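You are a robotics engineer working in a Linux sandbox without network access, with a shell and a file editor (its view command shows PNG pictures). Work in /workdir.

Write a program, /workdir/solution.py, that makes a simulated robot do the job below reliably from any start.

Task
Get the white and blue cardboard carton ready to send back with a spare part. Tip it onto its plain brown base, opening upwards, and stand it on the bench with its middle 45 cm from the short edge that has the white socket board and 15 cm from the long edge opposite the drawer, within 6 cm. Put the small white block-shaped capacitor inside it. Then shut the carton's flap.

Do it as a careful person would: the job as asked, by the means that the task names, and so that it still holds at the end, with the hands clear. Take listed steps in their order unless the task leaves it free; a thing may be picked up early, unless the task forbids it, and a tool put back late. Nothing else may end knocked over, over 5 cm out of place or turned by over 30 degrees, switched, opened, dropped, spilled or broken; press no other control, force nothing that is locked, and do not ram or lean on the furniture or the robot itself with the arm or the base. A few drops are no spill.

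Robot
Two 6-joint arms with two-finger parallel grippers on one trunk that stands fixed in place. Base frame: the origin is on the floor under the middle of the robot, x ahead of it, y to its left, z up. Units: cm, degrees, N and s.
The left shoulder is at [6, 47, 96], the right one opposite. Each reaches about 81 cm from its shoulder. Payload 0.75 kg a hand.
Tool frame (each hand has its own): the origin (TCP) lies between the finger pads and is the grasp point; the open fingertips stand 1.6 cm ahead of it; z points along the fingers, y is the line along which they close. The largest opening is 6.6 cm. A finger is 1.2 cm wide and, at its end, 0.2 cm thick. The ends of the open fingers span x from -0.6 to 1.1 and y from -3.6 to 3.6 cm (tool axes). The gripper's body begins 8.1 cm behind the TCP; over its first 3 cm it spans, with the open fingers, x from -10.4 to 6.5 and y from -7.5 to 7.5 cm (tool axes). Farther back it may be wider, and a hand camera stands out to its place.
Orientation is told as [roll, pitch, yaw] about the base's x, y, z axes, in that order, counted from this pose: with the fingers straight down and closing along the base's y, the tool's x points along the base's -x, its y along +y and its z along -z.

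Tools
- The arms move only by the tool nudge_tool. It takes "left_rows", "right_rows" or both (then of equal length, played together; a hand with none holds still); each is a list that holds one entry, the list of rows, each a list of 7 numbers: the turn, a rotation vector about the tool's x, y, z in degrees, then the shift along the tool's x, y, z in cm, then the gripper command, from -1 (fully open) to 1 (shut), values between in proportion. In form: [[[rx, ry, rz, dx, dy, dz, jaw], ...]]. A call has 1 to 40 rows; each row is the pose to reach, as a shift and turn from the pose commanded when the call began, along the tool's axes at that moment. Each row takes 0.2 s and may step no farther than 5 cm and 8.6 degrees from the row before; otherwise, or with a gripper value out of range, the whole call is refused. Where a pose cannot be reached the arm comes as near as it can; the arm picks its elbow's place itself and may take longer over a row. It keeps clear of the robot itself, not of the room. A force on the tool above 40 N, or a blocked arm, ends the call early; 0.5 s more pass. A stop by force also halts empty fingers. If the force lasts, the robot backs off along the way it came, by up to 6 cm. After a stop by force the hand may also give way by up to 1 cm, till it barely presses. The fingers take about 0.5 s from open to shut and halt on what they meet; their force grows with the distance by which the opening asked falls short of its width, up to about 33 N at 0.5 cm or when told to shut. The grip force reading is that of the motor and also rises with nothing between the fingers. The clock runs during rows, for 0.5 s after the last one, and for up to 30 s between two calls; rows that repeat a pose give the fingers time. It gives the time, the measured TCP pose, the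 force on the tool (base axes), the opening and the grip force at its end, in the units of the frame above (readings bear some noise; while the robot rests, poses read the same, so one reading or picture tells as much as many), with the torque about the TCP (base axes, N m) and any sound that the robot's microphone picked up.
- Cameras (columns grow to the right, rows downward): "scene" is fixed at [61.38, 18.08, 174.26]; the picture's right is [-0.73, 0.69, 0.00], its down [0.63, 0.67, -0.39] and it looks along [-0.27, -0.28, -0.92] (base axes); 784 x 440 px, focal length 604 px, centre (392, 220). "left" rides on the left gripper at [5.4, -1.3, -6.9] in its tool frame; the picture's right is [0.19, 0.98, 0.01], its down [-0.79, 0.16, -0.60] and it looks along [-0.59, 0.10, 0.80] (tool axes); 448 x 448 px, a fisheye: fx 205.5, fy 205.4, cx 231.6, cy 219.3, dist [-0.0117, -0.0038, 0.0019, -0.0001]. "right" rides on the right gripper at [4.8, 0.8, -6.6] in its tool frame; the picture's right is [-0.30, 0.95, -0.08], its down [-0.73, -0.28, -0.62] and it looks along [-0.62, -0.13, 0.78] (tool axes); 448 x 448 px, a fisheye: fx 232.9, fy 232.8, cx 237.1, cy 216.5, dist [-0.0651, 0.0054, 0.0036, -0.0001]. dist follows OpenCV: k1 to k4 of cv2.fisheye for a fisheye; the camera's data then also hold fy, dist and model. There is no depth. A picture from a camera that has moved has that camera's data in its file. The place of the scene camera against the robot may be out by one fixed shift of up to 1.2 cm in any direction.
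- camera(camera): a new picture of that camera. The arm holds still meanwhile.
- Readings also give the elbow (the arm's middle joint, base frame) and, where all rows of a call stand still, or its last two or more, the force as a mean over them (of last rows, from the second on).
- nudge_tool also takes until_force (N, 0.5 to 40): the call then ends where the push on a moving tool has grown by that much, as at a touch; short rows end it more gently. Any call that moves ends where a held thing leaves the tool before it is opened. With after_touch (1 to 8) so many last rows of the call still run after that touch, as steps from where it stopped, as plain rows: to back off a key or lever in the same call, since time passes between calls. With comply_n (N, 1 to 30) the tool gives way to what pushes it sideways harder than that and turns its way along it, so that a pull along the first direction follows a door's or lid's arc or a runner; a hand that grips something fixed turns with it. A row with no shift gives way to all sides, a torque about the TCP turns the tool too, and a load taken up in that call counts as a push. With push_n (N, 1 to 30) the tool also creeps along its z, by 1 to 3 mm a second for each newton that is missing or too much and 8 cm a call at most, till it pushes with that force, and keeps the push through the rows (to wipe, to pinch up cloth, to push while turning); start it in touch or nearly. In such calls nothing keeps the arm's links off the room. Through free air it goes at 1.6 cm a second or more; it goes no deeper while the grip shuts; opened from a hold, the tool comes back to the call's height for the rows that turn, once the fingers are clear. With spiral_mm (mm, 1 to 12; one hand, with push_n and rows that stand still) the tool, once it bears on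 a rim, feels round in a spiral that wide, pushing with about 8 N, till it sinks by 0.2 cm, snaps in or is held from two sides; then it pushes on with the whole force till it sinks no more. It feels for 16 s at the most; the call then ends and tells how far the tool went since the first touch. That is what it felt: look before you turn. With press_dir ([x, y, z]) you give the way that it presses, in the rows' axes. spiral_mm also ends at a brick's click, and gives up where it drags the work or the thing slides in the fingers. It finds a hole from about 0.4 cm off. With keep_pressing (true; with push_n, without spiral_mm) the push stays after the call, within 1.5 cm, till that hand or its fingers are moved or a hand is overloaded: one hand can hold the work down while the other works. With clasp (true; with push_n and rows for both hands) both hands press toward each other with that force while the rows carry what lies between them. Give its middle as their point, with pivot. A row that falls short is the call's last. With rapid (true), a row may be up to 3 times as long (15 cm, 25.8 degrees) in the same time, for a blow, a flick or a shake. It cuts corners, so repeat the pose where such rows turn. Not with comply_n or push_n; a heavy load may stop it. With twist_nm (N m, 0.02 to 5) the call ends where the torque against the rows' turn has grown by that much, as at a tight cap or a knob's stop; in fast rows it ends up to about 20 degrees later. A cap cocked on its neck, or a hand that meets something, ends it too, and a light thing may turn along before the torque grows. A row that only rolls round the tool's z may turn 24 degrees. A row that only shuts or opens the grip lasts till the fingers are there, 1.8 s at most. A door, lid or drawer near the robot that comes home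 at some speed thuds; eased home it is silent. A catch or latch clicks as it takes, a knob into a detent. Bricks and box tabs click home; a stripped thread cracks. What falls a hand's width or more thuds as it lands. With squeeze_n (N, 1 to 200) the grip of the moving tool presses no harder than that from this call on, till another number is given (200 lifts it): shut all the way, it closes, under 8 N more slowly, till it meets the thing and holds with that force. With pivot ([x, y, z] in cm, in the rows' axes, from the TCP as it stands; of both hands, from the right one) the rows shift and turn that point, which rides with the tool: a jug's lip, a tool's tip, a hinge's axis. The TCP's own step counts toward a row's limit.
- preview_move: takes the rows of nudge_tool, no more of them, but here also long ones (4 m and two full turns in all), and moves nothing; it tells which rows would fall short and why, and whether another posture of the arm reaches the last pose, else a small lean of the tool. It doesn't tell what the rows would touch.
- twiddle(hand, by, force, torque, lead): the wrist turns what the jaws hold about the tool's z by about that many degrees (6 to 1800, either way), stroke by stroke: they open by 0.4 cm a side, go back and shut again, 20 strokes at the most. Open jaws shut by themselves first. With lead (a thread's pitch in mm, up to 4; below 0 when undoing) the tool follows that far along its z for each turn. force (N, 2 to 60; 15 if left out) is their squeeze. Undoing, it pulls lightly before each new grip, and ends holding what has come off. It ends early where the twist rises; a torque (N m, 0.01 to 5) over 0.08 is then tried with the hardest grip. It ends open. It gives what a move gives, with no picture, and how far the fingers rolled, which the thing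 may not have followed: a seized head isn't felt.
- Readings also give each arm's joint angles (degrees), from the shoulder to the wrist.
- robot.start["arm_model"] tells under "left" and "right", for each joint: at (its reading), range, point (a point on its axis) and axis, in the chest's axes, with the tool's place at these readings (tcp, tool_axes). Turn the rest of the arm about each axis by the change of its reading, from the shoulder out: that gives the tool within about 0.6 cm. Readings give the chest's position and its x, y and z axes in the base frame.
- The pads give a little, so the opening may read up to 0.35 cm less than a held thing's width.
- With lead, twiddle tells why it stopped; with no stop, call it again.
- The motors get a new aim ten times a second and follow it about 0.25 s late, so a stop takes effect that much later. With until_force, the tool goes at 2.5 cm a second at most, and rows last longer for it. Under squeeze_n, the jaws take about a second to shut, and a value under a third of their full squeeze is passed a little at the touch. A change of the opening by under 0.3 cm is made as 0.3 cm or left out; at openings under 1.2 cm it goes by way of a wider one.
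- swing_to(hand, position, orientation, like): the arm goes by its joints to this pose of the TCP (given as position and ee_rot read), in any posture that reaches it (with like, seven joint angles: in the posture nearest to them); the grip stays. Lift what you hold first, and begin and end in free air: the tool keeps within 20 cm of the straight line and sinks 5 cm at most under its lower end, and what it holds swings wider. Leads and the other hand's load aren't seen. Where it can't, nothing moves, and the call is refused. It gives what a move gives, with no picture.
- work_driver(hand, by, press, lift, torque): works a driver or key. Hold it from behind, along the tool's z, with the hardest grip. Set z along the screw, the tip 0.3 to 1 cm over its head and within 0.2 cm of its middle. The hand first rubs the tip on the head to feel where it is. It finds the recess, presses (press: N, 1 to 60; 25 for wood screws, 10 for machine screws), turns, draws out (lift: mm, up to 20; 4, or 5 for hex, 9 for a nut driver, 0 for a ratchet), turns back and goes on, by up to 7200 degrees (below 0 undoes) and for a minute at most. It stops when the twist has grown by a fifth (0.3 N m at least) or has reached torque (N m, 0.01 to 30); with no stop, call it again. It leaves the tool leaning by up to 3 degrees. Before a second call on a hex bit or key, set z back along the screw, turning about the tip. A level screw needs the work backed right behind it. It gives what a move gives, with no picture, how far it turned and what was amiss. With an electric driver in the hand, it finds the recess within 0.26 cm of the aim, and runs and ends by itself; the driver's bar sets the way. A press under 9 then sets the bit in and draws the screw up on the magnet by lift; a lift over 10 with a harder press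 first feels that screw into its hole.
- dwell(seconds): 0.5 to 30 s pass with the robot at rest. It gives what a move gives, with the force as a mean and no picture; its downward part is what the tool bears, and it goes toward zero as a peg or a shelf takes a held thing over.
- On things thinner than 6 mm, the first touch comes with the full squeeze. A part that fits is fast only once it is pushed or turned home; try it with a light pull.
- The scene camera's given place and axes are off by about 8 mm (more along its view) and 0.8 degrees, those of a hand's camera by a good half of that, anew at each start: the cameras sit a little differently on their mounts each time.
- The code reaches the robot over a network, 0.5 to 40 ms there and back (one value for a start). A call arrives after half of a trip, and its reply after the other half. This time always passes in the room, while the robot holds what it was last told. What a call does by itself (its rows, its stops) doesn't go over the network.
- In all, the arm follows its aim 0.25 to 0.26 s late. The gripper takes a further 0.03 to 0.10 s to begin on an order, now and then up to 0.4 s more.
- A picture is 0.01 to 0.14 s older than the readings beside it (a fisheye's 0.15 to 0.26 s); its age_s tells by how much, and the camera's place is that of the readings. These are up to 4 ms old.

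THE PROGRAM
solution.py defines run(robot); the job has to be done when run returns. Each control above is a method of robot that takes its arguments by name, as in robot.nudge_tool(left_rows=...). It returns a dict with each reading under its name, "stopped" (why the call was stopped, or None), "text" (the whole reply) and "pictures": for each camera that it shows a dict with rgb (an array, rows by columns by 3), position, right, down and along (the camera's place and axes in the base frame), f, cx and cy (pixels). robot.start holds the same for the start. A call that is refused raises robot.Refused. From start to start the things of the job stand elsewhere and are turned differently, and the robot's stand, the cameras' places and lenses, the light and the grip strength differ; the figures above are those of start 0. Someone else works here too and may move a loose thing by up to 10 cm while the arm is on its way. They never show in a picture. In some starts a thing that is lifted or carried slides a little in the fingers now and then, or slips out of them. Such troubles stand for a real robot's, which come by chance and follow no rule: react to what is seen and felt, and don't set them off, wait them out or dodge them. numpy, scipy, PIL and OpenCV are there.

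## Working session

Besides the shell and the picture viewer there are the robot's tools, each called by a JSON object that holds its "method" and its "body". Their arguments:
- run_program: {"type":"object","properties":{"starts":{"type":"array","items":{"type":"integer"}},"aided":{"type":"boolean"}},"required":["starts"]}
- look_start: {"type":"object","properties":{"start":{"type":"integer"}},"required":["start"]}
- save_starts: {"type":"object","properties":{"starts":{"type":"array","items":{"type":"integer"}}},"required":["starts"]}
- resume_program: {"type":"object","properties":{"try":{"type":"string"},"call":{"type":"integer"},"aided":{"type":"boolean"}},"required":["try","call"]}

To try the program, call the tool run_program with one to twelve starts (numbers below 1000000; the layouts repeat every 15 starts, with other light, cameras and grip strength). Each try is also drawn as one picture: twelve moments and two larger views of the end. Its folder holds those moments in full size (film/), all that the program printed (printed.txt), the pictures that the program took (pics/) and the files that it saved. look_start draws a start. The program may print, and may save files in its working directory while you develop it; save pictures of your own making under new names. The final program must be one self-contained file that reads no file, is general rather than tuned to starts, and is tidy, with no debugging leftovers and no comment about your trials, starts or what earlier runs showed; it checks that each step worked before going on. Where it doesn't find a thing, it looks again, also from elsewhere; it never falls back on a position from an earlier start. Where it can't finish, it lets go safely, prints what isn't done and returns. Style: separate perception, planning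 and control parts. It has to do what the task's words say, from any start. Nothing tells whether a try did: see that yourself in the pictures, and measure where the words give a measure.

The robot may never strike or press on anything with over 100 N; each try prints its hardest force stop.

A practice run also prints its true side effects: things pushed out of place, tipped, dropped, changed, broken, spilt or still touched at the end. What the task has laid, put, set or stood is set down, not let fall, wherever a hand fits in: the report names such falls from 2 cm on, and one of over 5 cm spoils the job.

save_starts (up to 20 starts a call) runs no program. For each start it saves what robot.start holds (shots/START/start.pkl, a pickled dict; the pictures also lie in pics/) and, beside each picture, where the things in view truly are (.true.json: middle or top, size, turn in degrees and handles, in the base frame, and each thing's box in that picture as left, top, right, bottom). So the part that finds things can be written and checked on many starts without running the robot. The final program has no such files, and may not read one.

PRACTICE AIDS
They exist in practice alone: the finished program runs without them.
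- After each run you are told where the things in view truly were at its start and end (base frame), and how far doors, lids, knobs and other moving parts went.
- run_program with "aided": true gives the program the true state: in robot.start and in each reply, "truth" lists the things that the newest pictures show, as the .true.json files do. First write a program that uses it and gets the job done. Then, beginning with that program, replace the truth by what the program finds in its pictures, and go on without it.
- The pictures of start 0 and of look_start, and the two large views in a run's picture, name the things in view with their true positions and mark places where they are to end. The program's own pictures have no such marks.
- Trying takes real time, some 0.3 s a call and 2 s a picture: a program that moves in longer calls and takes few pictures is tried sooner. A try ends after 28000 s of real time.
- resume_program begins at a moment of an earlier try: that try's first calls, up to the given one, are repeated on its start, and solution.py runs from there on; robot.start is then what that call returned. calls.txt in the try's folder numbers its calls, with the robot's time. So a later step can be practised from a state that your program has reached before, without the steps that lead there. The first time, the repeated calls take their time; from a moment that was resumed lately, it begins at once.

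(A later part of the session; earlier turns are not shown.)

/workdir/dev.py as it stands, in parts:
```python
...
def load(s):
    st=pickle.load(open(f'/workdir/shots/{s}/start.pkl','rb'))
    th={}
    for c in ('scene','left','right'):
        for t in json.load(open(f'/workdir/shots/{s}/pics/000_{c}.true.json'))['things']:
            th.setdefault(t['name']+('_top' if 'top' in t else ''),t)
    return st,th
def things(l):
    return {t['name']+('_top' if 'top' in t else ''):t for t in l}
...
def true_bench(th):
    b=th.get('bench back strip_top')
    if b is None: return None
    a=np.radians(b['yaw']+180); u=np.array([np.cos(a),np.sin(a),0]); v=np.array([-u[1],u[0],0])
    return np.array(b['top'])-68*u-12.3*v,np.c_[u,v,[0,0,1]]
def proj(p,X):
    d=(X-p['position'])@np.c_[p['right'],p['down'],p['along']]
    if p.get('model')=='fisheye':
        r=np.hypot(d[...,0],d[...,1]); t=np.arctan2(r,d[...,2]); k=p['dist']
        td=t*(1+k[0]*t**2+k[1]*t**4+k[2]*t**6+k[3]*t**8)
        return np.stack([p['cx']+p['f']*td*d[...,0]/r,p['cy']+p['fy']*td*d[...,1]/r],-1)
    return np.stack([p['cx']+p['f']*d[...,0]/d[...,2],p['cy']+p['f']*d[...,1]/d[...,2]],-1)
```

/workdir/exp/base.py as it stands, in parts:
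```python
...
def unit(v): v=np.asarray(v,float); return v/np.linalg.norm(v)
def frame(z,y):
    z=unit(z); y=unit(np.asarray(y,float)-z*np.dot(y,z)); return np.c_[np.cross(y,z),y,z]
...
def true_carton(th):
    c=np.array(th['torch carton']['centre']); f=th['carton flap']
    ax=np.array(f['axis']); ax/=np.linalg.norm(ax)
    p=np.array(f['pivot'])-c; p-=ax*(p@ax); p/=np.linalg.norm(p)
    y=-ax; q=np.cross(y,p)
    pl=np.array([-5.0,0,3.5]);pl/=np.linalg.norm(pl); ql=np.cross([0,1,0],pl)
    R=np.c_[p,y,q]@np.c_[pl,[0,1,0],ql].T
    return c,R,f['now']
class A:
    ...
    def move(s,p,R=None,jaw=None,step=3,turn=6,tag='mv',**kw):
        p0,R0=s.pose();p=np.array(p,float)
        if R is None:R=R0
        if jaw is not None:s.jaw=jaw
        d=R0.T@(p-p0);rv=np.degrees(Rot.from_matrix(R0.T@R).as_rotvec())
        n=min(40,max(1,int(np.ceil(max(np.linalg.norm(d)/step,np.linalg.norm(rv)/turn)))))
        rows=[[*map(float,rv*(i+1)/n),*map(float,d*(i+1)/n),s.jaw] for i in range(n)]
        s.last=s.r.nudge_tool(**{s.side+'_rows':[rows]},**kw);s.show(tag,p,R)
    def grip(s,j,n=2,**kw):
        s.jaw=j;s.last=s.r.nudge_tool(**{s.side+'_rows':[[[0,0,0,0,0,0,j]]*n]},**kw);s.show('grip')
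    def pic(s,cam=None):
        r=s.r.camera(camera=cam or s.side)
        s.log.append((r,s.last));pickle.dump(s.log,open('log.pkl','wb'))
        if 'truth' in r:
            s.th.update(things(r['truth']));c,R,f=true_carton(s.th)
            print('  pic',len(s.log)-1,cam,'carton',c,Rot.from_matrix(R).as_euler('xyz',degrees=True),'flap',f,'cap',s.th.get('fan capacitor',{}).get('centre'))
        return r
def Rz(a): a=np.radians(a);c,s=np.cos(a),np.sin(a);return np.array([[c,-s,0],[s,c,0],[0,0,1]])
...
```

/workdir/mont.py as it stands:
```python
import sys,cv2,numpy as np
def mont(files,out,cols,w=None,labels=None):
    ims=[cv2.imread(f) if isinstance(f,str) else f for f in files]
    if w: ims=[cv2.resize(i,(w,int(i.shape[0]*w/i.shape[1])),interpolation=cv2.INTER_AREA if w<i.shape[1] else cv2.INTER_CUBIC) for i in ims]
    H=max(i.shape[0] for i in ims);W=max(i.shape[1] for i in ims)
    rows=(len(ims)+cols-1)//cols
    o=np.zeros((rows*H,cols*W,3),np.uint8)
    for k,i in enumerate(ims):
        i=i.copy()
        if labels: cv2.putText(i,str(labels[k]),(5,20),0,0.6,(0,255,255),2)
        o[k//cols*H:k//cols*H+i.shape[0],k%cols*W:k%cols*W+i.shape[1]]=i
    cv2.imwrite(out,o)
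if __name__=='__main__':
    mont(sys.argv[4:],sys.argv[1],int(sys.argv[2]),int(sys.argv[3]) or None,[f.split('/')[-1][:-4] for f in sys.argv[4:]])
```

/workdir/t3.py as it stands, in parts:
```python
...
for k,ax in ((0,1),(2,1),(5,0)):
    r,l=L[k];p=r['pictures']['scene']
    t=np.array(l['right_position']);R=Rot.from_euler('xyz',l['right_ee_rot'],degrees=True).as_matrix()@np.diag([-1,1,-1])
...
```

{"method": "run_program", "body": {"starts": [37], "aided": true}}

```text
start 37: the program ran to its end; ended at 68 s after 75 calls; force stops 1, the hardest at 41 N; side effects: none; picture: runs/007_start37/film.png
truly, at the start (base frame, cm): torch carton middle [38.8, -32.2, 79.2], turned 94.0 degrees; bench back strip top [39.6, -80.8, 75.8], turned 94.0 degrees; fan capacitor middle [41.3, -43.2, 76.7], turned -160.0 degrees; torch carton top [38.8, -32.2, 76.0], turned 94.0 degrees; carton flap middle [39.2, -37.3, 88.2], turned to 92.0 degrees (shut 0.0, open 150.0); plastic cup middle [36.3, -20.0, 80.3], turned 39.0 degrees; top left small parts cabinet drawer middle [23.2, 89.9, 113.2], slid to 0.0 (shut 0.0, open 12.5); top second small parts cabinet drawer middle [32.8, 90.5, 113.2], slid to 0.0 (shut 0.0, open 12.5)
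truly, at the end (base frame, cm): torch carton middle [26.7, -32.3, 79.2], turned 113.0 degrees; bench back strip top [39.6, -80.8, 75.8], turned 94.0 degrees; fan capacitor middle [43.6, -46.4, 76.7], turned -127.0 degrees; torch carton top [26.7, -32.3, 76.0], turned 113.0 degrees; carton flap middle [30.4, -41.2, 85.7], turned to 148.4 degrees (shut 0.0, open 150.0); insulating tape middle [48.5, -46.7, 76.8], turned 45.0 degrees; spirit pad tin middle [52.1, -57.1, 76.8], turned 104.0 degrees; plastic cup middle [36.3, -20.0, 80.3], turned 39.0 degrees; fan rotor middle [66.6, -37.0, 77.5], turned 130.0 degrees; tape roll middle [63.6, -64.1, 78.1], turned 84.0 degrees; top left small parts cabinet drawer middle [23.2, 89.9, 113.2], slid to 0.0 (shut 0.0, open 12.5); top second small parts cabinet drawer middle [32.8, 90.5, 113.2], slid to 0.0 (shut 0.0, open 12.5)
truly, parts that move: carton flap turns from 0 (shut) to 150 (open) degrees: 92 at the start, 91.7 to 150 on the way, 148.4 at the end; top left small parts cabinet drawer slides from 0 (shut) to 125 (open) mm: 0 at the start, 0 to 0 on the way, 0 at the end; top second small parts cabinet drawer slides from 0 (shut) to 125 (open) mm: 0 at the start, 0 to 0 on the way, 0 at the end; iron mains switch turns from -12 (shut) to 12 (open) degrees: -12 at the start, -12 to -12 on the way, -12 at the end
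 hardest at 41 N']
  pic 27 None carton [ 26.8 -35.5  79.2] [  0.     0.63 121.16] flap 148.0 cap [43.6, -46.4, 76.7]
mv 49.2 [ 35.01 -49.4   91.25] err [-0.38  0.32 -0.17] [-0.57 -0.27  0.09] F [-8.8, 6.5, -0.4] w 0.0 26.3 q [-33.4, -5.9, 0.0, 140.3, 56.5, 57.1, -123.6] None ['stops so far: 1, the hardest at 41 N']
  pic 28 None carton [ 26.8 -35.4  79.2] [  0.     0.63 120.67] flap 148.5 cap [43.6, -46.4, 76.7]
  pic 29 None carton [ 26.8 -35.4  79.2] [  0.     0.63 120.67] flap 148.7 cap [43.6, -46.4, 76.7]
mv 56.7 [ 31.95 -47.05  87.49] err [ 0.54 -0.32  0.6 ] [ 0.16 -0.46  0.17] F [1.5, -3.4, 6.6] w 0.0 25.9 q [-33.1, -4.4, 0.0, 150.2, 64.2, 51.9, -135.7] None ['stops so far: 1, the hardest at 41 N']
  pic 30 None carton [ 26.8 -34.5  79.2] [  0.     0.7  118.11] flap 149.9 cap [43.6, -46.4, 76.7]
mv 57.8 [ 30.89 -46.22  85.43] err [-0.04  0.15 -0.08] [ 0.01  0.18 -0.01] F [1.3, -4.0, 7.7] w 0.0 26.6 q [-32.5, -1.3, 0.0, 153.6, 69.0, 48.8, -142.6] None ['stops so far: 1, the hardest at 41 N']
  pic 31 None carton [ 26.8 -32.9  79.2] [ -0.     0.46 114.78] flap 149.3 cap [43.6, -46.4, 76.7]
mv 58.5 [ 30.69 -46.13  84.75] err [-0.07  0.12 -0.04] [-0.03  0.12  0.32] F [3.7, -1.1, 7.4] w 0.0 25.7 q [-32.6, 0.3, 0.0, 154.1, 70.4, 48.3, -145.3] None ['stops so far: 1, the hardest at 41 N']
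  pic 32 None carton [ 26.7 -32.6  79.2] [  0.     0.46 114.25] flap 150.0 cap [43.6, -46.4, 76.7]
mv 59.3 [ 30.69 -46.14  84.07] err [0.04 0.02 0.02] [-0.16 -0.04  0.11] F [4.0, -0.9, 6.2] w 0.0 25.7 q [-32.6, 2.2, 0.0, 154.5, 72.7, 47.4, -148.4] None ['stops so far: 1, the hardest at 41 N']
  pic 33 None carton [ 26.7 -32.4  79.2] [  0.     0.68 113.5 ] flap 150.0 cap [43.6, -46.4, 76.7]
mv 60.0 [ 30.5  -45.99  83.36] err [-0.08  0.12  0.05] [ 0.33 -0.23 -0.05] F [3.6, -1.4, 7.8] w 0.0 26.2 q [-32.9, 4.2, 0.0, 155.1, 75.3, 47.1, -152.0] None ['stops so far: 1, the hardest at 41 N']
  pic 34 None carton [ 26.7 -32.3  79.2] [ -0.     0.68 112.97] flap 150.0 cap [43.6, -46.4, 76.7]
mv 62.6 [ 30.09 -45.94  91.76] err [-0.47  0.15 -0.89] [ 0.66  1.48 -0.2 ] F [-0.2, 1.3, -11.4] w 0.0 26.2 q [-33.0, -17.4, 0.0, 150.3, 55.0, 58.8, -119.6] None ['stops so far: 1, the hardest at 41 N']
  pic 35 None carton [ 26.7 -32.3  79.2] [  0.     0.89 112.44] flap 148.4 cap [43.6, -46.4, 76.7]
  pic 36 None carton [ 26.7 -32.3  79.2] [  0.     0.89 112.44] flap 148.4 cap [43.6, -46.4, 76.7]
  pic 37 scene carton [ 26.7 -32.3  79.2] [  0.     0.89 112.44] flap 148.4 cap [43.6, -46.4, 76.7]
```

```bash
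cd /workdir; head -48 runs/007_start37/printed.txt | sed 's/ q \[[^]]*\]//' | cut -c1-260
```

```text
[ 39.13  13.77 127.81 -13.76  46.31 -44.66] [ 39.13  13.77 127.81 -13.76  46.31 135.34]
jm 3.0 [ 30.84 -31.04 106.3 ] err [0.03 0.2  0.62] [ 0.44 -0.57 -0.21] F [0.8, 2.9, 7.0] w 6.6 0.1 None []
  pic 0 None carton [ 38.8 -32.2  79.2] [-0.    0.68 94.  ] flap 92.0 cap [41.3, -43.2, 76.7]
mv 4.5 [ 30.54 -28.98  92.42] err [-0.1  -0.26  0.01] [ 0.24  0.02 -0.2 ] F [3.6, 1.4, 6.4] w 6.6 0.0 None []
  pic 1 None carton [ 38.8 -32.2  79.2] [-0.    0.68 94.  ] flap 92.0 cap [41.3, -43.2, 76.7]
mv 5.4 [ 30.69 -29.82  86.61] err [-0.04  0.16  0.06] [-0.26 -0.12  0.52] F [1.6, 2.4, 5.8] w 6.6 0.0 None []
mv 6.1 [ 30.74 -30.06  86.39] err [ 0.01 -0.08 -0.16] [-0.26 -0.02  0.1 ] F [1.3, 3.1, 6.8] w 6.6 0.0 None []
  pic 2 None carton [ 31.7 -37.   79.2] [  0.     0.64 102.65] flap 91.8 cap [41.3, -43.2, 76.7]
mv 7.8 [ 30.98 -31.11  80.64] err [ 0.17  0.13 -0.04] [ 0.24  0.02 -0.1 ] F [2.2, 4.3, 6.4] w 6.6 0.2 None []
  pic 3 None carton [ 31.7 -37.5  79.2] [  0.     0.76 101.53] flap 91.7 cap [41.3, -43.2, 76.7]
  pic 4 scene carton [ 31.7 -37.5  79.2] [  0.     0.76 101.53] flap 91.7 cap [41.3, -43.2, 76.7]
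grip 9.4 [ 30.99 -31.12  80.59]  F [0.5, 2.6, 5.1] w 0.0 23.5 None []
  pic 5 None carton [ 31.7 -37.5  79.2] [  0.     0.76 101.53] flap 91.7 cap [41.3, -43.2, 76.7]
mv 10.9 [ 30.23 -31.78  83.53] err [-0.58 -0.54 -1.15] [-1.19  1.67  0.  ] F [-2.4, -1.2, -10.3] w 0.0 23.9 None []
  pic 6 None carton [ 31.7 -37.5  79.2] [  0.     0.76 101.53] flap 91.7 cap [41.3, -43.2, 76.7]
  pic 7 scene carton [ 31.7 -37.5  79.2] [  0.     0.76 101.53] flap 91.7 cap [41.3, -43.2, 76.7]
mv 14.0 [ 29.31 -55.8   84.67] err [-0.26  0.58 -0.31] [ 1.54  0.01 -0.18] F [-2.1, 2.4, -4.6] w 0.0 22.8 None []
  pic 8 None carton [ 33.4 -47.2  79.2] [  0.     0.65 135.41] flap 111.6 cap [43.2, -46.1, 76.7]
  pic 9 scene carton [ 33.4 -47.2  79.2] [  0.     0.65 135.41] flap 111.7 cap [43.2, -46.1, 76.7]
mv 16.2 [ 30.88 -57.    82.74] err [ 1.31 -0.62  1.76] [-0.58 -3.07 -0.23] F [-5.1, -2.1, 26.9] w 0.0 24.0 None []
  pic 10 None carton [ 33.7 -47.4  79.6] [  0.    -4.69 135.41] flap 122.7 cap [43.3, -46.2, 76.7]
mv 17.4 [ 31.06 -57.02  82.61] err [ 1.49 -0.64  1.63] [-0.95 -3.67 -0.49] F [-3.8, 2.5, -2.2] w 0.0 0.1 stopped in row 4 (right hand): the force on the tool passed its limit at 41 N (the readings are from after the stop); the commanded pose is now the measure
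  pic 11 None carton [ 33.8 -46.8  79.2] [  0.    -0.13 137.03] flap 125.2 cap [43.4, -46.2, 76.7]
grip 18.6 [ 31.02 -57.04  82.61]  F [5.1, 0.8, -1.9] w 4.28 0.0 None ['stops so far: 1, the hardest at 41 N']
  pic 12 None carton [ 34.8 -46.6  79.2] [  0.     0.44 142.33] flap 125.6 cap [43.4, -46.2, 76.7]
mv 20.3 [ 29.   -52.97  98.  ] err [-0.3  -0.36 -0.58] [-0.62  0.84 -0.4 ] F [0.3, -1.9, -8.3] w 4.28 0.0 None ['stops so far: 1, the hardest at 41 N']
  pic 13 None carton [ 34.8 -46.6  79.2] [  0.     0.44 142.33] flap 125.6 cap [43.4, -46.2, 76.7]
  pic 14 scene carton [ 34.8 -46.6  79.2] [  0.     0.44 142.33] flap 125.6 cap [43.4, -46.2, 76.7]
grip 21.9 [ 28.99 -52.77  98.23]  F [3.7, -1.6, -4.8] w 0.0 26.1 None ['stops so far: 1, the hardest at 41 N']
mv 25.0 [ 39.95 -52.74  99.46] err [0.2  0.21 0.97] [-0.59 -1.31  0.33] F [1.3, -1.1, 6.1] w 0.0 25.9 None ['stops so far: 1, the hardest at 41 N']
mv 26.1 [ 39.06 -52.39  91.54] err [ 0.29 -0.2  -0.06] [ 0.16 -0.29  0.31] F [3.1, -1.0, 6.6] w 0.0 25.6 None ['stops so far: 1, the hardest at 41 N']
  pic 15 None carton [ 34.8 -46.6  79.2] [  0.     0.44 142.33] flap 125.6 cap [43.4, -46.2, 76.7]
mv 27.4 [ 40.68 -53.65  89.95] err [-0.61  0.49 -0.43] [ 0.57  0.73 -0.63] F [-9.7, 5.9, 1.8] w 0.0 25.8 None ['stops so far: 1, the hardest at 41 N']
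  pic 16 None carton [ 34.8 -46.6  79.2] [  0.     0.44 142.33] flap 136.6 cap [43.4, -46.2, 76.7]
mv 28.7 [ 43.37 -55.57  88.35] err [ 0.24 -0.01  0.06] [0.01 0.01 0.05] F [-10.4, 8.2, 2.3] w 0.0 25.6 None ['stops so far: 1, the hardest at 41 N']
  pic 17 None carton [ 35.1 -46.9  79.7] [  0.    -5.39 143.13] flap 150.0 cap [43.4, -46.3, 76.7]
mv 30.2 [ 44.25 -56.47  85.68] err [-0.05 -0.01  0.15] [0.17 0.06 0.39] F [-9.0, 7.0, 3.3] w 0.0 25.9 None ['stops so far: 1, the hardest at 41 N']
  pic 18 None carton [ 35.8 -47.4  80.7] [  0.   -18.97 143.13] flap 150.0 cap [43.5, -46.4, 76.7]
mv 32.3 [ 47.63 -59.35  90.56] err [-0.28 -0.1  -1.32] [ 0.76  1.13 -0.41] F [-2.9, 3.2, -7.6] w 0.0 25.7 None ['stops so far: 1, the hardest at 41 N']
  pic 19 None carton [ 34.7 -46.7  79.2] [  0.     0.76 143.13] flap 149.0 cap [43.6, -46.4, 76.7]
  pic 20 None carton [ 34.7 -46.7  79.2] [  0.     0.76 143.13] flap 149.0 cap [43.6, -46.4, 76.7]
mv 38.8 [ 49.23 -60.34  87.33] err [ 0.05 -0.28  1.2 ] [-0.79 -0.72 -0.31] F [-13.5, 7.0, 3.0] w 0.0 25.9 None ['stops so far: 1, the hardest at 41 N']
mv 39.9 [ 45.06 -56.62  83.62] err [ 0.47 -0.   -0.78] [0.27 0.52 0.31] F [10.3, -9.0, -7.5] w 0.0 25.9 None ['stops so far: 1, the hardest at 41 N']
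  pic 21 None carton [ 34.1 -45.7  79.2] [  0.     0.58 139.46] flap 149.6 cap [43.6, -46.4, 76.7]
mv 41.4 [ 43.08 -55.26  87.81] err [ 0.12  0.14 -0.02] [-0.21 -0.62  0.01] F [11.1, -6.1, -6.6] w 0.0 25.5 None ['stops so far: 1, the hardest at 41 N']
  pic 22 None carton [ 33.4 -45.1  79.2] [  0.     0.65 135.41] flap 146.4 cap [43.6, -46.4, 76.7]
mv 42.5 [ 41.4  -54.2   89.98] err [ 0.16 -0.09  0.1 ] [ 0.13  0.   -0.08] F [12.8, -6.7, -5.2] w 0.0 25.6 None ['stops so far: 1, the hardest at 41 N']
  pic 23 None carton [ 33.  -44.7  79.3] [  0.    -0.11 134.59] flap 139.3 cap [43.6, -46.4, 76.7]
```

View /workdir/runs/007_start37/film.png

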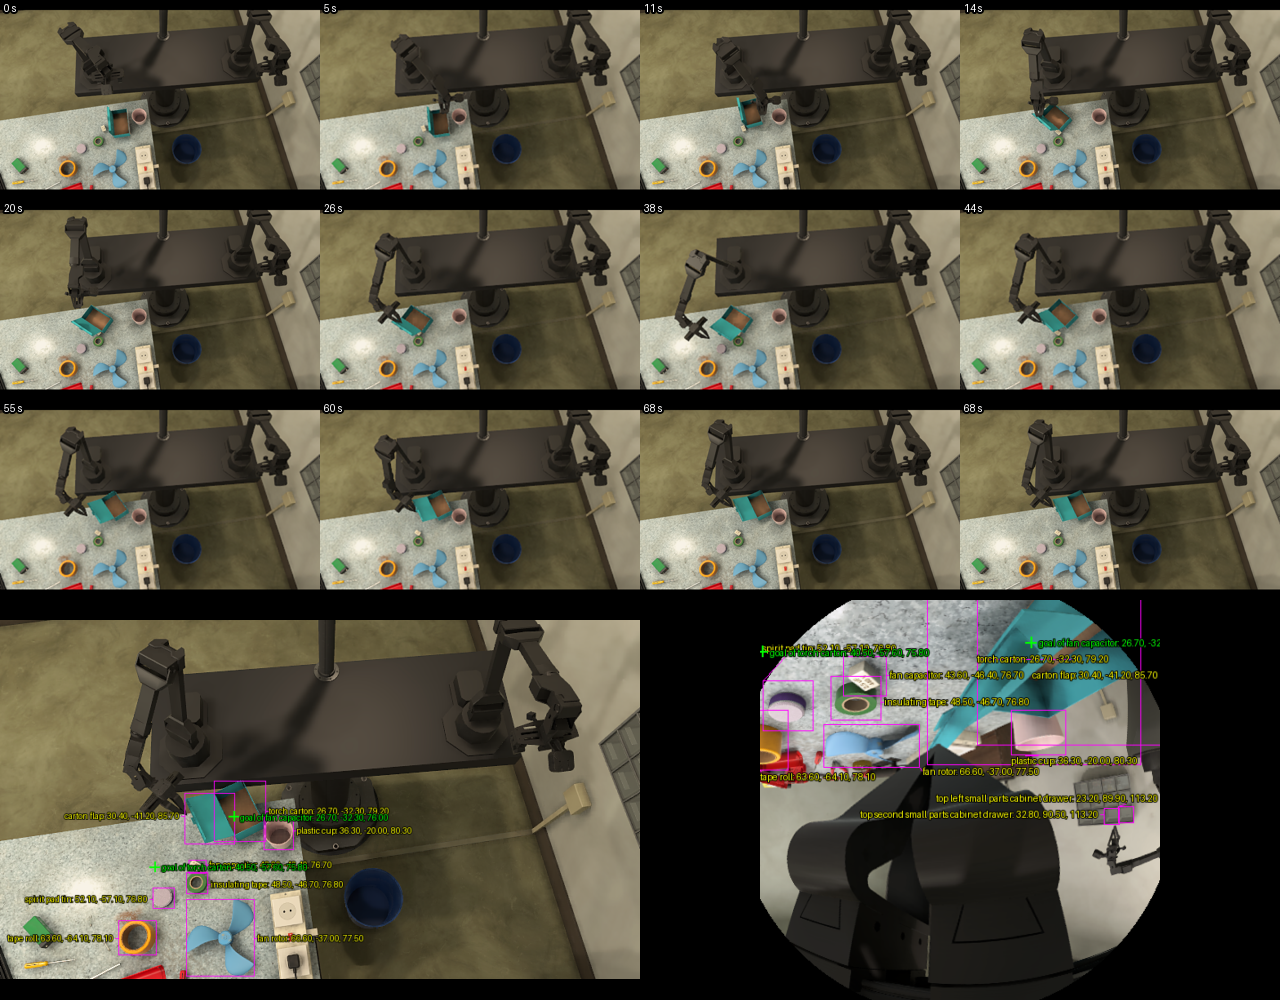

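```bash
cd /workdir; sed -n 49,58p runs/007_start37/printed.txt | sed 's/ q \[[^]]*\]//' | cut -c1-120; grep stopped runs/007_start37/printed.txt | cut -c150-; cat exp/base.py - > solution.py <<'E'
def run(robot):
    a=A(robot,'right')
    c,C,f=true_carton(a.th);C0=C;c0=c
    def grasp(c,C):
        g=c+C@[1.5,7.9,1.5]
        z=C@[-np.sin(.2),0,-np.cos(.2)]
        R=frame(z,C[:,1])
        if (R[:,0]@C[:,0])>0: R=R@Rz(180)
        return g,z,R
    g,z,R=grasp(c,C)
    a.go(g+[0,0,20],frame([0,0,-1],R[:,1]));a.pic()
    for d in (12,9,6,6):
        a.move(g-z*d,R);a.pic();g,z,R=grasp(*true_carton(a.th)[:2])
    a.move(g,R,step=1);a.pic();a.pic('scene')
    a.grip(1);a.pic()
    a.move(g+[0,0,4],R,step=1);a.pic();a.pic('scene')
    g2,z,R=grasp(c0+C0@[-25,3,0],C0)
    a.move(g2+[0,0,4],R,step=2);a.pic();a.pic('scene')
    a.move(g2+[0,0,1],R,step=.5);a.pic()
    a.move(g2+[0,0,0],R,step=.5);a.pic()
    a.grip(-.3);a.pic()
    a.move(g2-z*18,R);a.pic();a.pic('scene')
    c,C,f=true_carton(a.th)
    a.grip(1)
    z=C@unit([0,-1,-1]);R=frame(z,C[:,0])
    if R[2,0]>0:R=R@Rz(180)
    def at(ang,r,off): 
        t=np.radians(ang);return c+C@(np.array([-5,1,3.5])+r*np.array([np.cos(t),0,np.sin(t)])+off*np.array([-np.sin(t),0,np.cos(t)]))
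    a.move(at(f+15,15,1),R);a.move(at(f+15,10,1),R);a.pic()
    for ang in np.arange(f,50,-10): a.move(at(ang,10,.8),R,step=1);a.pic()
    a.move(at(ang+40,13,.8),R,step=1);a.pic();robot.dwell(seconds=5);a.pic()
E
```

```text
mv 43.9 [ 38.95 -52.54  91.18] err [-0.12 -0.06  0.12] [-0.11  0.01 -0.12] F [12.0, -6.4, -5.8] w 0.0 26.0 None ['stops 
  pic 24 None carton [ 31.5 -43.1  79.2] [ -0.     1.03 132.97] flap 136.5 cap [43.6, -46.4, 76.7]
mv 45.0 [ 36.54 -50.79  91.33] err [-0.16 -0.09  0.08] [ 0.06  0.24 -0.04] F [10.1, -8.7, -3.0] w 0.0 25.7 None ['stops 
  pic 25 None carton [ 29.7 -41.   79.2] [  0.     0.87 129.73] flap 135.6 cap [43.6, -46.4, 76.7]
mv 46.4 [ 34.46 -48.99  90.47] err [0.03 0.01 0.06] [-0.12 -0.16 -0.06] F [9.3, -8.6, -3.5] w 0.0 25.9 None ['stops so f
  pic 26 None carton [ 27.8 -38.5  79.2] [  0.     0.86 127.67] flap 138.4 cap [43.6, -46.4, 76.7]
mv 47.7 [ 32.69 -47.7   89.05] err [ 0.17 -0.14  0.39] [-0.3  -0.73 -0.13] F [9.3, -6.9, -1.4] w 0.0 25.4 None ['stops s
  pic 27 None carton [ 26.8 -35.5  79.2] [  0.     0.63 121.16] flap 148.0 cap [43.6, -46.4, 76.7]
mv 49.2 [ 35.01 -49.4   91.25] err [-0.38  0.32 -0.17] [-0.57 -0.27  0.09] F [-8.8, 6.5, -0.4] w 0.0 26.3 None ['stops s
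  pic 28 None carton [ 26.8 -35.4  79.2] [  0.     0.63 120.67] flap 148.5 cap [43.6, -46.4, 76.7]
4] stopped in row 4 (right hand): the force on the tool passed its limit at 41 N (the readings are from after the stop); the commanded pose is now the measured one ['stops so far: 1, the hardest at 41 N', 'stopped in row 4 (right hand): the force on the tool passed its limit at 41 N (the readings are from after the stop); the commanded pose is now the measured one']
```

{"method": "run_program", "body": {"starts": [52], "aided": true}}

```text
start 52: the program ran to its end; ended at 39 s after 46 calls; force stops 0; side effects: none; picture: runs/008_start52/film.png
truly, at the start (base frame, cm): torch carton middle [38.9, -32.2, 78.7], turned 94.0 degrees; bench back strip top [39.6, -80.7, 75.3], turned 94.0 degrees; fan capacitor middle [41.3, -43.1, 76.2], turned -160.0 degrees; torch carton top [38.9, -32.2, 75.5], turned 94.0 degrees; carton flap middle [39.1, -36.3, 87.6], turned to 81.7 degrees (shut 0.0, open 150.0); plastic cup middle [36.4, -20.0, 79.8], turned 39.0 degrees; top left small parts cabinet drawer middle [23.1, 89.9, 112.7], slid to 0.0 (shut 0.0, open 12.5); top second small parts cabinet drawer middle [32.8, 90.5, 112.7], slid to 0.0 (shut 0.0, open 12.5)
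truly, at the end (base frame, cm): torch carton middle [37.5, -58.7, 78.7], turned 92.0 degrees; bench back strip top [39.6, -80.7, 75.3], turned 94.0 degrees; fan capacitor middle [41.3, -43.1, 76.2], turned -160.0 degrees; torch carton top [37.5, -58.7, 75.5], turned 92.0 degrees; carton flap middle [37.5, -60.6, 86.7], turned to 56.0 degrees (shut 0.0, open 150.0); spirit pad tin middle [52.1, -57.1, 76.3], turned 104.0 degrees; insulating tape middle [48.5, -46.7, 76.3], turned 45.0 degrees; glass fuse middle [57.2, -79.2, 75.6], turned -174.0 degrees; tape roll middle [63.6, -64.1, 77.6], turned 84.0 degrees; glass fuse middle [65.2, -73.7, 75.6], turned -146.0 degrees; green battery middle [59.5, -93.4, 76.8], turned 43.0 degrees; top left small parts cabinet drawer middle [23.1, 89.9, 112.7], slid to 0.0 (shut 0.0, open 12.5); top second small parts cabinet drawer middle [32.8, 90.5, 112.7], slid to 0.0 (shut 0.0, open 12.5)
truly, parts that move: carton flap turns from 0 (shut) to 150 (open) degrees: 81.7 at the start, 56 to 81.9 on the way, 56 at the end; top left small parts cabinet drawer slides from 0 (shut) to 125 (open) mm: 0 at the start, 0 to 0 on the way, 0 at the end; top second small parts cabinet drawer slides from 0 (shut) to 125 (open) mm: 0 at the start, 0 to 0 on the way, 0 at the end; iron mains switch turns from -12 (shut) to 12 (open) degrees: -12 at the start, -12 to -12 on the way, -12 at the end
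, -43.1, 76.2]
grip 18.8 [ 29.43 -56.56  80.41]  F [1.7, -2.4, 6.6] w 4.33 0.1 q [-12.9, 4.2, 0.0, 144.3, -24.1, 30.4, -85.8] None []
  pic 14 None carton [ 37.5 -58.7  78.7] [ 0.    0.74 92.29] flap 81.9 cap [41.3, -43.1, 76.2]
mv 20.7 [ 29.13 -52.58  97.02] err [-0.27  0.02 -1.07] [-0.34  1.54  0.26] F [0.7, -1.7, -9.3] w 4.33 0.0 q [-3.1, -20.7, 0.0, 129.4, -13.2, 71.7, -93.3] None []
  pic 15 None carton [ 37.5 -58.7  78.7] [ 0.    0.74 92.29] flap 81.9 cap [41.3, -43.1, 76.2]
  pic 16 scene carton [ 37.5 -58.7  78.7] [ 0.    0.74 92.29] flap 81.9 cap [41.3, -43.1, 76.2]
grip 21.9 [ 29.12 -52.49  97.16]  F [0.2, 0.5, -8.2] w 0.0 24.0 q [-3.0, -20.9, 0.0, 129.3, -13.0, 71.9, -93.3] None []
mv 26.1 [ 37.19 -66.17  98.31] err [0.39 0.12 1.24] [-0.52 -1.14  0.96] F [0.9, -1.2, 6.3] w 0.0 24.5 q [-49.5, -12.0, 0.0, 130.8, 55.2, 43.4, -89.3] None []
mv 27.3 [ 36.63 -65.69  91.88] err [-0.15  0.07 -0.22] [ 0.19 -0.4  -0.56] F [0.3, -3.9, 7.1] w 0.0 24.2 q [-49.2, -5.2, 0.0, 138.3, 69.8, 35.8, -106.7] None []
  pic 17 None carton [ 37.5 -58.7  78.7] [ 0.    0.74 92.29] flap 81.9 cap [41.3, -43.1, 76.2]
mv 28.5 [ 36.71 -63.03  91.51] err [ 0.04 -0.09 -0.76] [ 1.43  0.75 -0.39] F [6.6, -10.9, -3.4] w 0.0 24.0 q [-44.8, -7.6, 0.0, 141.3, 69.6, 33.2, -103.0] None []
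  pic 18 None carton [ 37.5 -58.7  78.7] [ 0.    0.74 92.29] flap 81.9 cap [41.3, -43.1, 76.2]
mv 29.5 [ 36.52 -61.26  92.03] err [-0.08 -0.04  0.04] [0.03 0.1  0.4 ] F [8.9, -10.8, -1.6] w 0.0 24.2 q [-41.9, -11.1, 0.0, 144.0, 70.5, 31.2, -102.8] None []
  pic 19 None carton [ 37.5 -58.7  78.7] [ 0.    0.74 92.29] flap 77.2 cap [41.3, -43.1, 76.2]
mv 30.4 [ 36.58 -59.5   91.4 ] err [ 0.05  0.07 -0.01] [-0.18 -0.01 -0.11] F [7.7, -10.1, -2.0] w 0.0 24.0 q [-37.9, -12.1, 0.0, 146.7, 74.9, 27.6, -104.4] None []
  pic 20 None carton [ 37.5 -58.7  78.7] [ 0.    0.74 92.29] flap 66.0 cap [41.3, -43.1, 76.2]
mv 31.4 [ 36.41 -58.11  90.58] err [-0.06 -0.06  0.02] [-0.32 -0.02 -0.15] F [9.0, -10.1, -1.7] w 0.0 24.0 q [-34.9, -12.5, 0.0, 149.2, 80.6, 25.0, -108.5] None []
  pic 21 None carton [ 37.5 -58.7  78.7] [ 0.    0.74 92.29] flap 56.3 cap [41.3, -43.1, 76.2]
mv 33.8 [ 36.72 -64.39  95.56] err [-0.02  0.36  0.31] [-0.3  -0.42  0.25] F [-6.1, 9.7, -3.3] w 0.0 24.1 q [-47.0, -12.1, 0.0, 136.7, 59.6, 38.1, -93.3] None []
  pic 22 None carton [ 37.5 -58.7  78.7] [ 0.    0.74 92.29] flap 56.0 cap [41.3, -43.1, 76.2]
  pic 23 None carton [ 37.5 -58.7  78.7] [ 0.    0.74 92.29] flap 56.0 cap [41.3, -43.1, 76.2]
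```

```bash
cd /workdir; sed -n 9,28p runs/008_start52/printed.txt | sed 's/ q \[[^]]*\]//' | cut -c1-130; cat exp/base.py - > solution.py <<'E'
def run(robot):
    a=A(robot,'right');a.jaw=1;a.grip(1);a.pic('scene')
    c,C,f=true_carton(a.th)
    z=C@unit([0,-1,-1]);R=frame(z,C[:,0])
    if R[2,0]>0:R=R@Rz(180)
    def at(ang,r,off): 
        t=np.radians(ang);return c+C@(np.array([-5,1,3.5])+r*np.array([np.cos(t),0,np.sin(t)])+off*np.array([-np.sin(t),0,np.cos(t)]))
    a.move(at(70,9,1),R)
    for ang in (45,30,20): a.move(at(ang,8.5,1.2),R,step=1);a.pic()
    a.move(at(45,8.5,1.2),R,step=1);a.pic();robot.dwell(seconds=5);a.pic()
    for ang in (20,10,5,0,-3): a.move(at(ang,8.5,1.4),R,step=.5);a.pic()
    a.move(at(0,8.5,10),R,step=1);a.pic();robot.dwell(seconds=5);a.pic();a.pic('scene')
E
```

```text
mv 6.6 [ 30.92 -30.13  85.77] err [ 0.1  -0.16 -0.28] [-0.55  0.35 -0.29] F [5.3, 3.5, 2.4] w 6.6 0.0 None []
  pic 4 None carton [ 38.9 -32.2  78.7] [-0.    0.71 94.  ] flap 81.7 cap [41.3, -43.1, 76.2]
mv 8.4 [ 30.86 -30.97  80.63] err [-0.05  0.27  0.45] [ 0.41 -0.46  0.2 ] F [2.3, 3.5, 6.3] w 6.6 0.1 None []
  pic 5 None carton [ 38.9 -32.2  78.7] [-0.    0.71 94.  ] flap 81.7 cap [41.3, -43.1, 76.2]
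  pic 6 scene carton [ 38.9 -32.2  78.7] [-0.    0.71 94.  ] flap 81.7 cap [41.3, -43.1, 76.2]
grip 9.8 [ 30.84 -31.07  80.51]  F [2.6, 3.8, 6.5] w 0.01 32.4 None []
  pic 7 None carton [ 38.5 -32.2  78.8] [-0.57  0.75 93.43] flap 81.6 cap [41.3, -43.1, 76.2]
mv 11.1 [ 30.36 -31.69  83.16] err [-0.55 -0.45 -1.02] [-1.23  1.48 -0.46] F [-2.3, -1.5, -9.5] w 0.01 33.5 None []
  pic 8 None carton [ 37.9 -33.   81.3] [ 1.72  1.28 92.33] flap 81.6 cap [41.3, -43.1, 76.2]
  pic 9 scene carton [ 37.9 -33.   81.3] [ 1.72  1.28 92.33] flap 81.6 cap [41.3, -43.1, 76.2]
mv 14.3 [ 29.69 -55.73  84.33] err [ 0.02  0.65 -0.16] [ 1.49 -0.19  0.06] F [-4.1, 1.6, -3.2] w 0.01 32.8 None []
  pic 10 None carton [ 37.8 -57.6  83.1] [-2.29  0.03 92.86] flap 81.6 cap [41.3, -43.1, 76.2]
  pic 11 scene carton [ 37.8 -57.6  83.1] [-2.29  0.03 92.86] flap 81.6 cap [41.3, -43.1, 76.2]
mv 16.1 [ 30.44 -56.62  82.28] err [ 0.77 -0.24  0.79] [ 0.18 -1.56  0.03] F [3.6, 0.5, 7.2] w 0.01 33.0 None []
  pic 12 None carton [ 38.5 -58.6  81.2] [-3.43  2.15 92.73] flap 81.6 cap [41.3, -43.1, 76.2]
mv 17.6 [ 29.47 -56.61  80.5 ] err [-0.2  -0.23  0.01] [-0.23 -0.02 -0.3 ] F [2.7, 0.1, 7.7] w 0.01 32.9 None []
  pic 13 None carton [ 37.5 -58.6  79.2] [-1.72  2.12 92.23] flap 81.6 cap [41.3, -43.1, 76.2]
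grip 18.8 [ 29.43 -56.56  80.41]  F [1.7, -2.4, 6.6] w 4.33 0.1 None []
  pic 14 None carton [ 37.5 -58.7  78.7] [ 0.    0.74 92.29] flap 81.9 cap [41.3, -43.1, 76.2]
mv 20.7 [ 29.13 -52.58  97.02] err [-0.27  0.02 -1.07] [-0.34  1.54  0.26] F [0.7, -1.7, -9.3] w 4.33 0.0 None []
```

{"method": "resume_program", "body": {"try": "008_start52", "call": 45, "aided": true}}

```text
start 52: the program ran to its end; ended at 66 s after 28 calls; force stops 0; side effects: none; picture: runs/009_start52/film.png
truly, at the start (base frame, cm): torch carton middle [38.9, -32.2, 78.7], turned 94.0 degrees; bench back strip top [39.6, -80.7, 75.3], turned 94.0 degrees; fan capacitor middle [41.3, -43.1, 76.2], turned -160.0 degrees; torch carton top [38.9, -32.2, 75.5], turned 94.0 degrees; carton flap middle [39.1, -36.3, 87.6], turned to 81.7 degrees (shut 0.0, open 150.0); plastic cup middle [36.4, -20.0, 79.8], turned 39.0 degrees; top left small parts cabinet drawer middle [23.1, 89.9, 112.7], slid to 0.0 (shut 0.0, open 12.5); top second small parts cabinet drawer middle [32.8, 90.5, 112.7], slid to 0.0 (shut 0.0, open 12.5)
truly, at the end (base frame, cm): torch carton middle [36.5, -58.2, 78.7], turned 92.0 degrees; bench back strip top [39.6, -80.7, 75.3], turned 94.0 degrees; fan capacitor middle [41.3, -43.1, 76.2], turned -160.0 degrees; carton flap middle [36.4, -57.7, 82.2], turned to -0.0 degrees (shut 0.0, open 150.0); insulating tape middle [48.5, -46.7, 76.3], turned 45.0 degrees; spirit pad tin middle [52.1, -57.1, 76.3], turned 104.0 degrees; tape roll middle [63.6, -64.1, 77.6], turned 84.0 degrees; glass fuse middle [57.2, -79.2, 75.6], turned -174.0 degrees; plastic cup middle [36.4, -20.0, 79.8], turned 39.0 degrees; glass fuse middle [65.2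, -73.7, 75.6], turned -146.0 degrees; fan rotor middle [66.6, -37.0, 77.0], turned 130.0 degrees; top left small parts cabinet drawer middle [23.1, 89.9, 112.7], slid to 0.0 (shut 0.0, open 12.5); top second small parts cabinet drawer middle [32.8, 90.5, 112.7], slid to 0.0 (shut 0.0, open 12.5); torch barrel middle [76.7, -62.4, 76.7], turned 103.0 degrees
truly, parts that move: carton flap turns from 0 (shut) to 150 (open) degrees: 81.7 at the start, -0 to 81.9 on the way, -0 at the end; top left small parts cabinet drawer slides from 0 (shut) to 125 (open) mm: 0 at the start, 0 to 0 on the way, 0 at the end; top second small parts cabinet drawer slides from 0 (shut) to 125 (open) mm: 0 at the start, 0 to 0 on the way, 0 at the end; iron mains switch turns from -12 (shut) to 12 (open) degrees: -12 at the start, -12 to -12 on the way, -12 at the end
5.5] w 0.0 24.2 q [-32.4, -6.3, 0.0, 152.6, 103.7, 24.0, -131.3] None []
  pic 2 None carton [ 37.5 -58.7  78.7] [ 0.    0.74 92.29] flap 30.9 cap [41.3, -43.1, 76.2]
mv 45.1 [ 36.37 -55.95  86.18] err [-0.02  0.12 -0.02] [0.02 0.2  0.2 ] F [1.0, -4.2, 4.1] w 0.0 24.0 q [-29.9, -4.0, 0.0, 154.1, 113.8, 23.9, -140.6] None []
  pic 3 None carton [ 37.5 -58.7  78.7] [ 0.    0.74 92.29] flap 16.4 cap [41.3, -43.1, 76.2]
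mv 46.5 [ 35.95 -57.97  87.82] err [-0.54  0.47 -1.24] [0.95 1.94 0.38] F [0.3, 2.3, -8.5] w 0.0 24.5 q [-35.5, -7.1, 0.0, 150.5, 89.0, 25.1, -118.7] None []
  pic 4 None carton [ 37.5 -58.7  78.7] [ 0.    0.74 92.29] flap 14.1 cap [41.3, -43.1, 76.2]
  pic 5 None carton [ 37.5 -58.7  78.7] [ 0.    0.74 92.29] flap 14.1 cap [41.3, -43.1, 76.2]
mv 53.6 [ 37.06 -56.79  87.69] err [ 0.66 -0.66  1.3 ] [-1.11 -1.88 -0.39] F [1.6, -3.6, 4.5] w 0.0 24.0 q [-30.8, -6.1, 0.0, 152.9, 111.7, 23.7, -138.4] None []
  pic 6 None carton [ 37.5 -58.7  78.7] [ 0.    0.74 92.29] flap 14.1 cap [41.3, -43.1, 76.2]
mv 55.6 [ 36.26 -55.6   84.87] err [-0.11 -0.07 -0.14] [-0.25  0.08 -0.08] F [2.0, -2.3, 5.4] w 0.0 24.0 q [-28.9, -0.9, 0.0, 155.3, 124.4, 25.5, -151.0] None []
  pic 7 None carton [ 37.5 -58.7  78.7] [ 0.    0.74 92.29] flap 4.1 cap [41.3, -43.1, 76.2]
mv 56.6 [ 36.38 -55.38  84.4 ] err [ 0.02 -0.06  0.11] [-0.02 -0.31 -0.17] F [3.5, -2.8, 8.1] w 0.0 24.2 q [-28.4, 0.7, 0.0, 155.6, 128.7, 26.9, -154.9] None ['heard: thud']
  pic 8 None carton [ 37.5 -58.7  78.7] [ 0.    0.74 92.29] flap -0.0 cap [41.3, -43.1, 76.2]
mv 57.5 [ 36.7  -55.39  84.34] err [ 0.34 -0.21  0.79] [-0.1  -1.41 -0.21] F [-7.3, -0.9, 21.4] w 0.0 24.1 q [-28.1, 1.7, 0.0, 155.6, 131.7, 28.3, -157.8] None []
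  pic 9 None carton [ 37.8 -58.6  78.7] [ 0.    0.74 92.29] flap -0.0 cap [41.3, -43.1, 76.2]
mv 58.7 [ 37.34 -55.1   84.36] err [0.98 0.02 1.25] [-0.86 -3.17  0.24] F [-5.4, 3.5, 38.2] w 0.0 23.8 q [-26.9, 3.0, 0.0, 155.6, 136.7, 30.5, -162.7] None []
  pic 10 None carton [ 37.8 -58.6  78.7] [-0.   -0.02 92.29] flap -0.0 cap [41.3, -43.1, 76.2]
mv 60.9 [ 35.16 -54.35  88.95] err [-1.19  0.72 -3.2 ] [2.03 6.18 0.41] F [0.6, 4.2, -8.7] w 0.0 24.0 q [-26.6, -14.4, 0.0, 151.7, 67.9, 20.5, -89.4] None []
  pic 11 None carton [ 36.5 -58.2  78.7] [ 0.    0.74 92.29] flap -0.0 cap [41.3, -43.1, 76.2]
  pic 12 None carton [ 36.5 -58.2  78.7] [ 0.    0.74 92.29] flap -0.0 cap [41.3, -43.1, 76.2]
  pic 13 scene carton [ 36.5 -58.2  78.7] [ 0.    0.74 92.29] flap -0.0 cap [41.3, -43.1, 76.2]
```

```bash
cd /workdir; cat > t4.py <<'E'
from dev import *
from mont import mont
def edges(f):
    E=[]
    P=np.array([[x,y,z] for x in(-5,5) for y in(-8,8) for z in(-3.45,3.45)])
    for i in range(8):
        for j in range(i):
            if (P[i]!=P[j]).sum()==1:E.append((P[i],P[j]))
    t=np.radians(f);d=np.array([np.cos(t),0,np.sin(t)])*10
    a,b=np.array([-5,-8,3.5]),np.array([-5,8,3.5])
    return E+[(a,a+d),(b,b+d),(a+d,b+d)]
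ims=[]
for run,ks in (('008_start52',(0,1,4,8,15,17)),('009_start52',(4,11)),('007_start37',(20,))):
    L=pickle.load(open(f'runs/{run}/log.pkl','rb'))
    for k in ks:
        r,l=L[k];p=list(r['pictures'].values())[0];c,R,f=true_carton(things(r['truth']))
        im=p['rgb'][...,::-1].copy()
        for a,b in edges(f):
            for q in proj(p,c+np.linspace(a,b,25)@R.T): cv2.circle(im,tuple(np.round(q).astype(int).tolist()),0,(0,0,255),1)
        ims.append(im)
mont(ims,'v/a.png',3)
E
python3 t4.py
```

```text
(no output)
```

View /workdir/v/a.png

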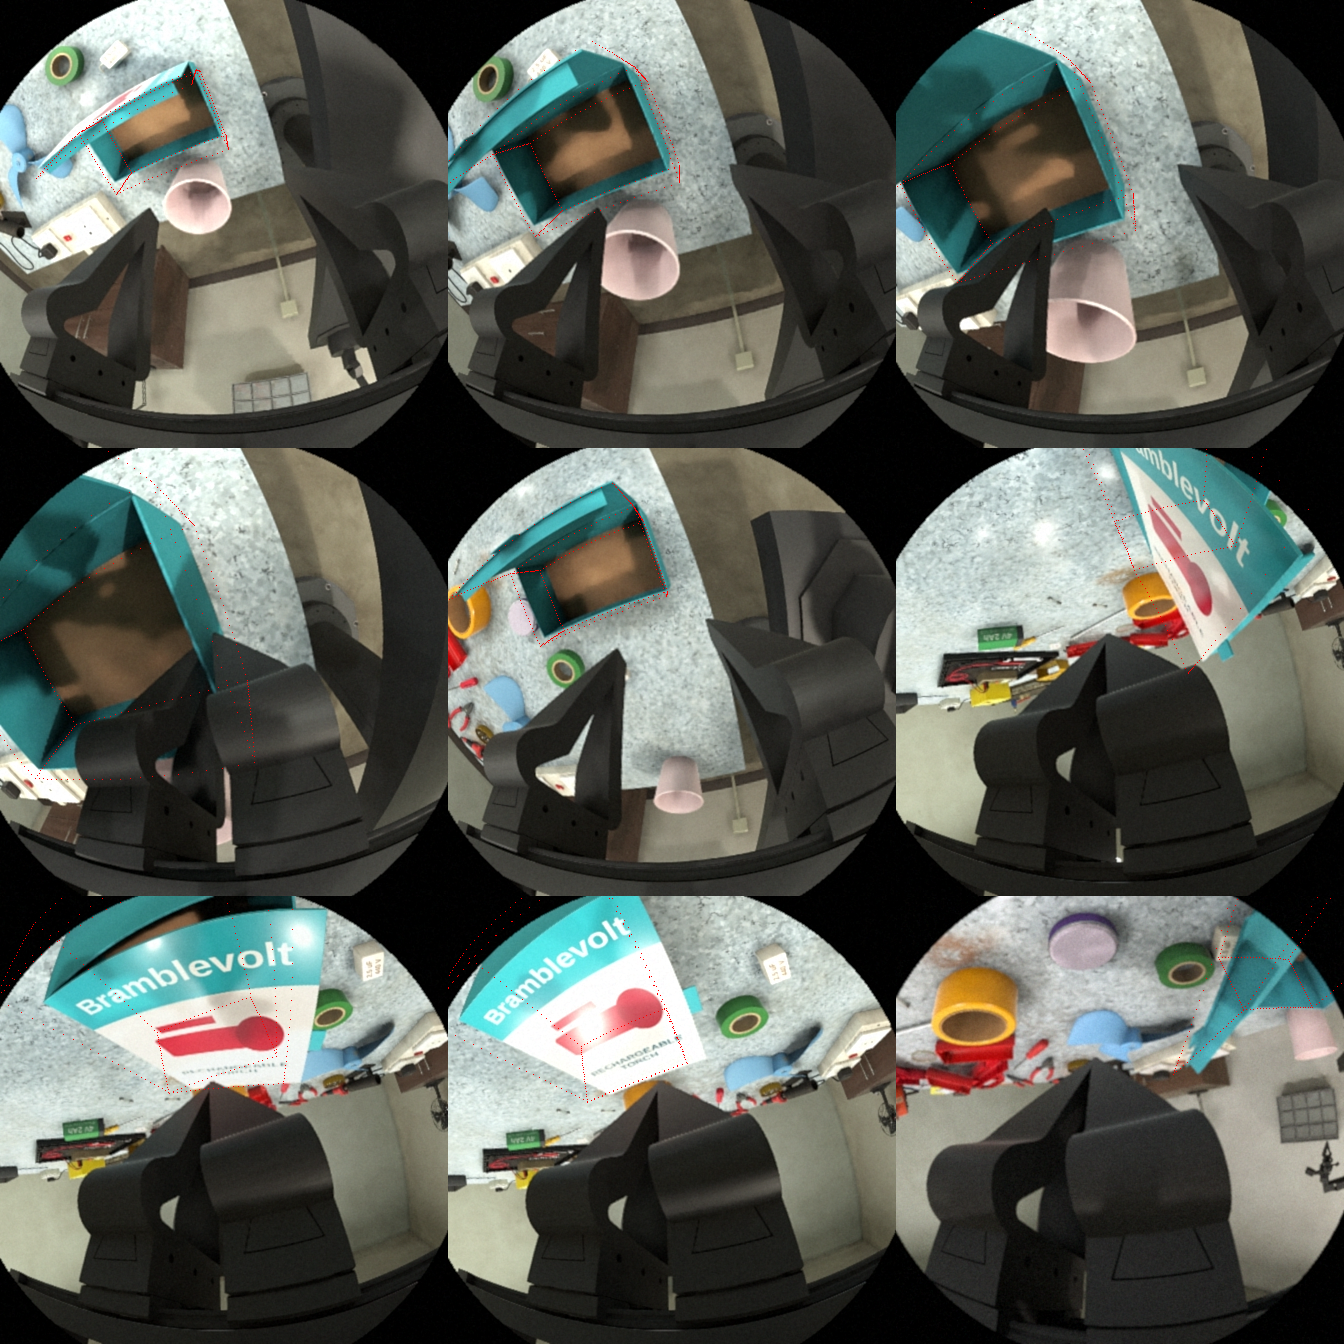

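```bash
cd /workdir; cat > t5.py <<'E'
from dev import *
from mont import mont
ims=[]
for s in (1,7,14,17,26,28,33,16,34,44):
    st,th=load(s);o,B=true_bench(th)
    U,V=np.meshgrid(np.arange(-5,65,.18),np.arange(45,-5,-.18))
    X=o+U[...,None]*B[:,0]+V[...,None]*B[:,1]
    p=st['pictures']['scene'];m=proj(p,X).astype(np.float32)
    rgb=p['rgb'].astype(np.float32)
    b=cv2.GaussianBlur(rgb,(0,0),2);mn=b.min(2);mx=b.max(2)
    sel=(mn>0.7*np.percentile(mn,96))&(mx<250)
    ref=np.median(b[sel],0)
    n=cv2.remap(rgb/ref,m[...,0],m[...,1],cv2.INTER_LINEAR)
    r,g,bl=n[...,0],n[...,1],n[...,2]
    teal=(np.minimum(g,bl)-r)/(np.maximum(g,bl)+.05)
    nb=cv2.GaussianBlur(n,(0,0),1.5)
    warm=(nb[...,0]-nb[...,2])/(nb.mean(2)+.05)
    ims.append(np.clip(n[...,::-1]*170,0,255).astype(np.uint8))
    ims.append(np.clip(np.dstack([teal*400,np.abs(nb[...,1]-(nb[...,0]+nb[...,2])/2)*1500*(teal<.1),warm*1200]),0,255).astype(np.uint8))
mont(ims,'v/a.png',4)
E
python3 t5.py
```

```text
(no output)
```

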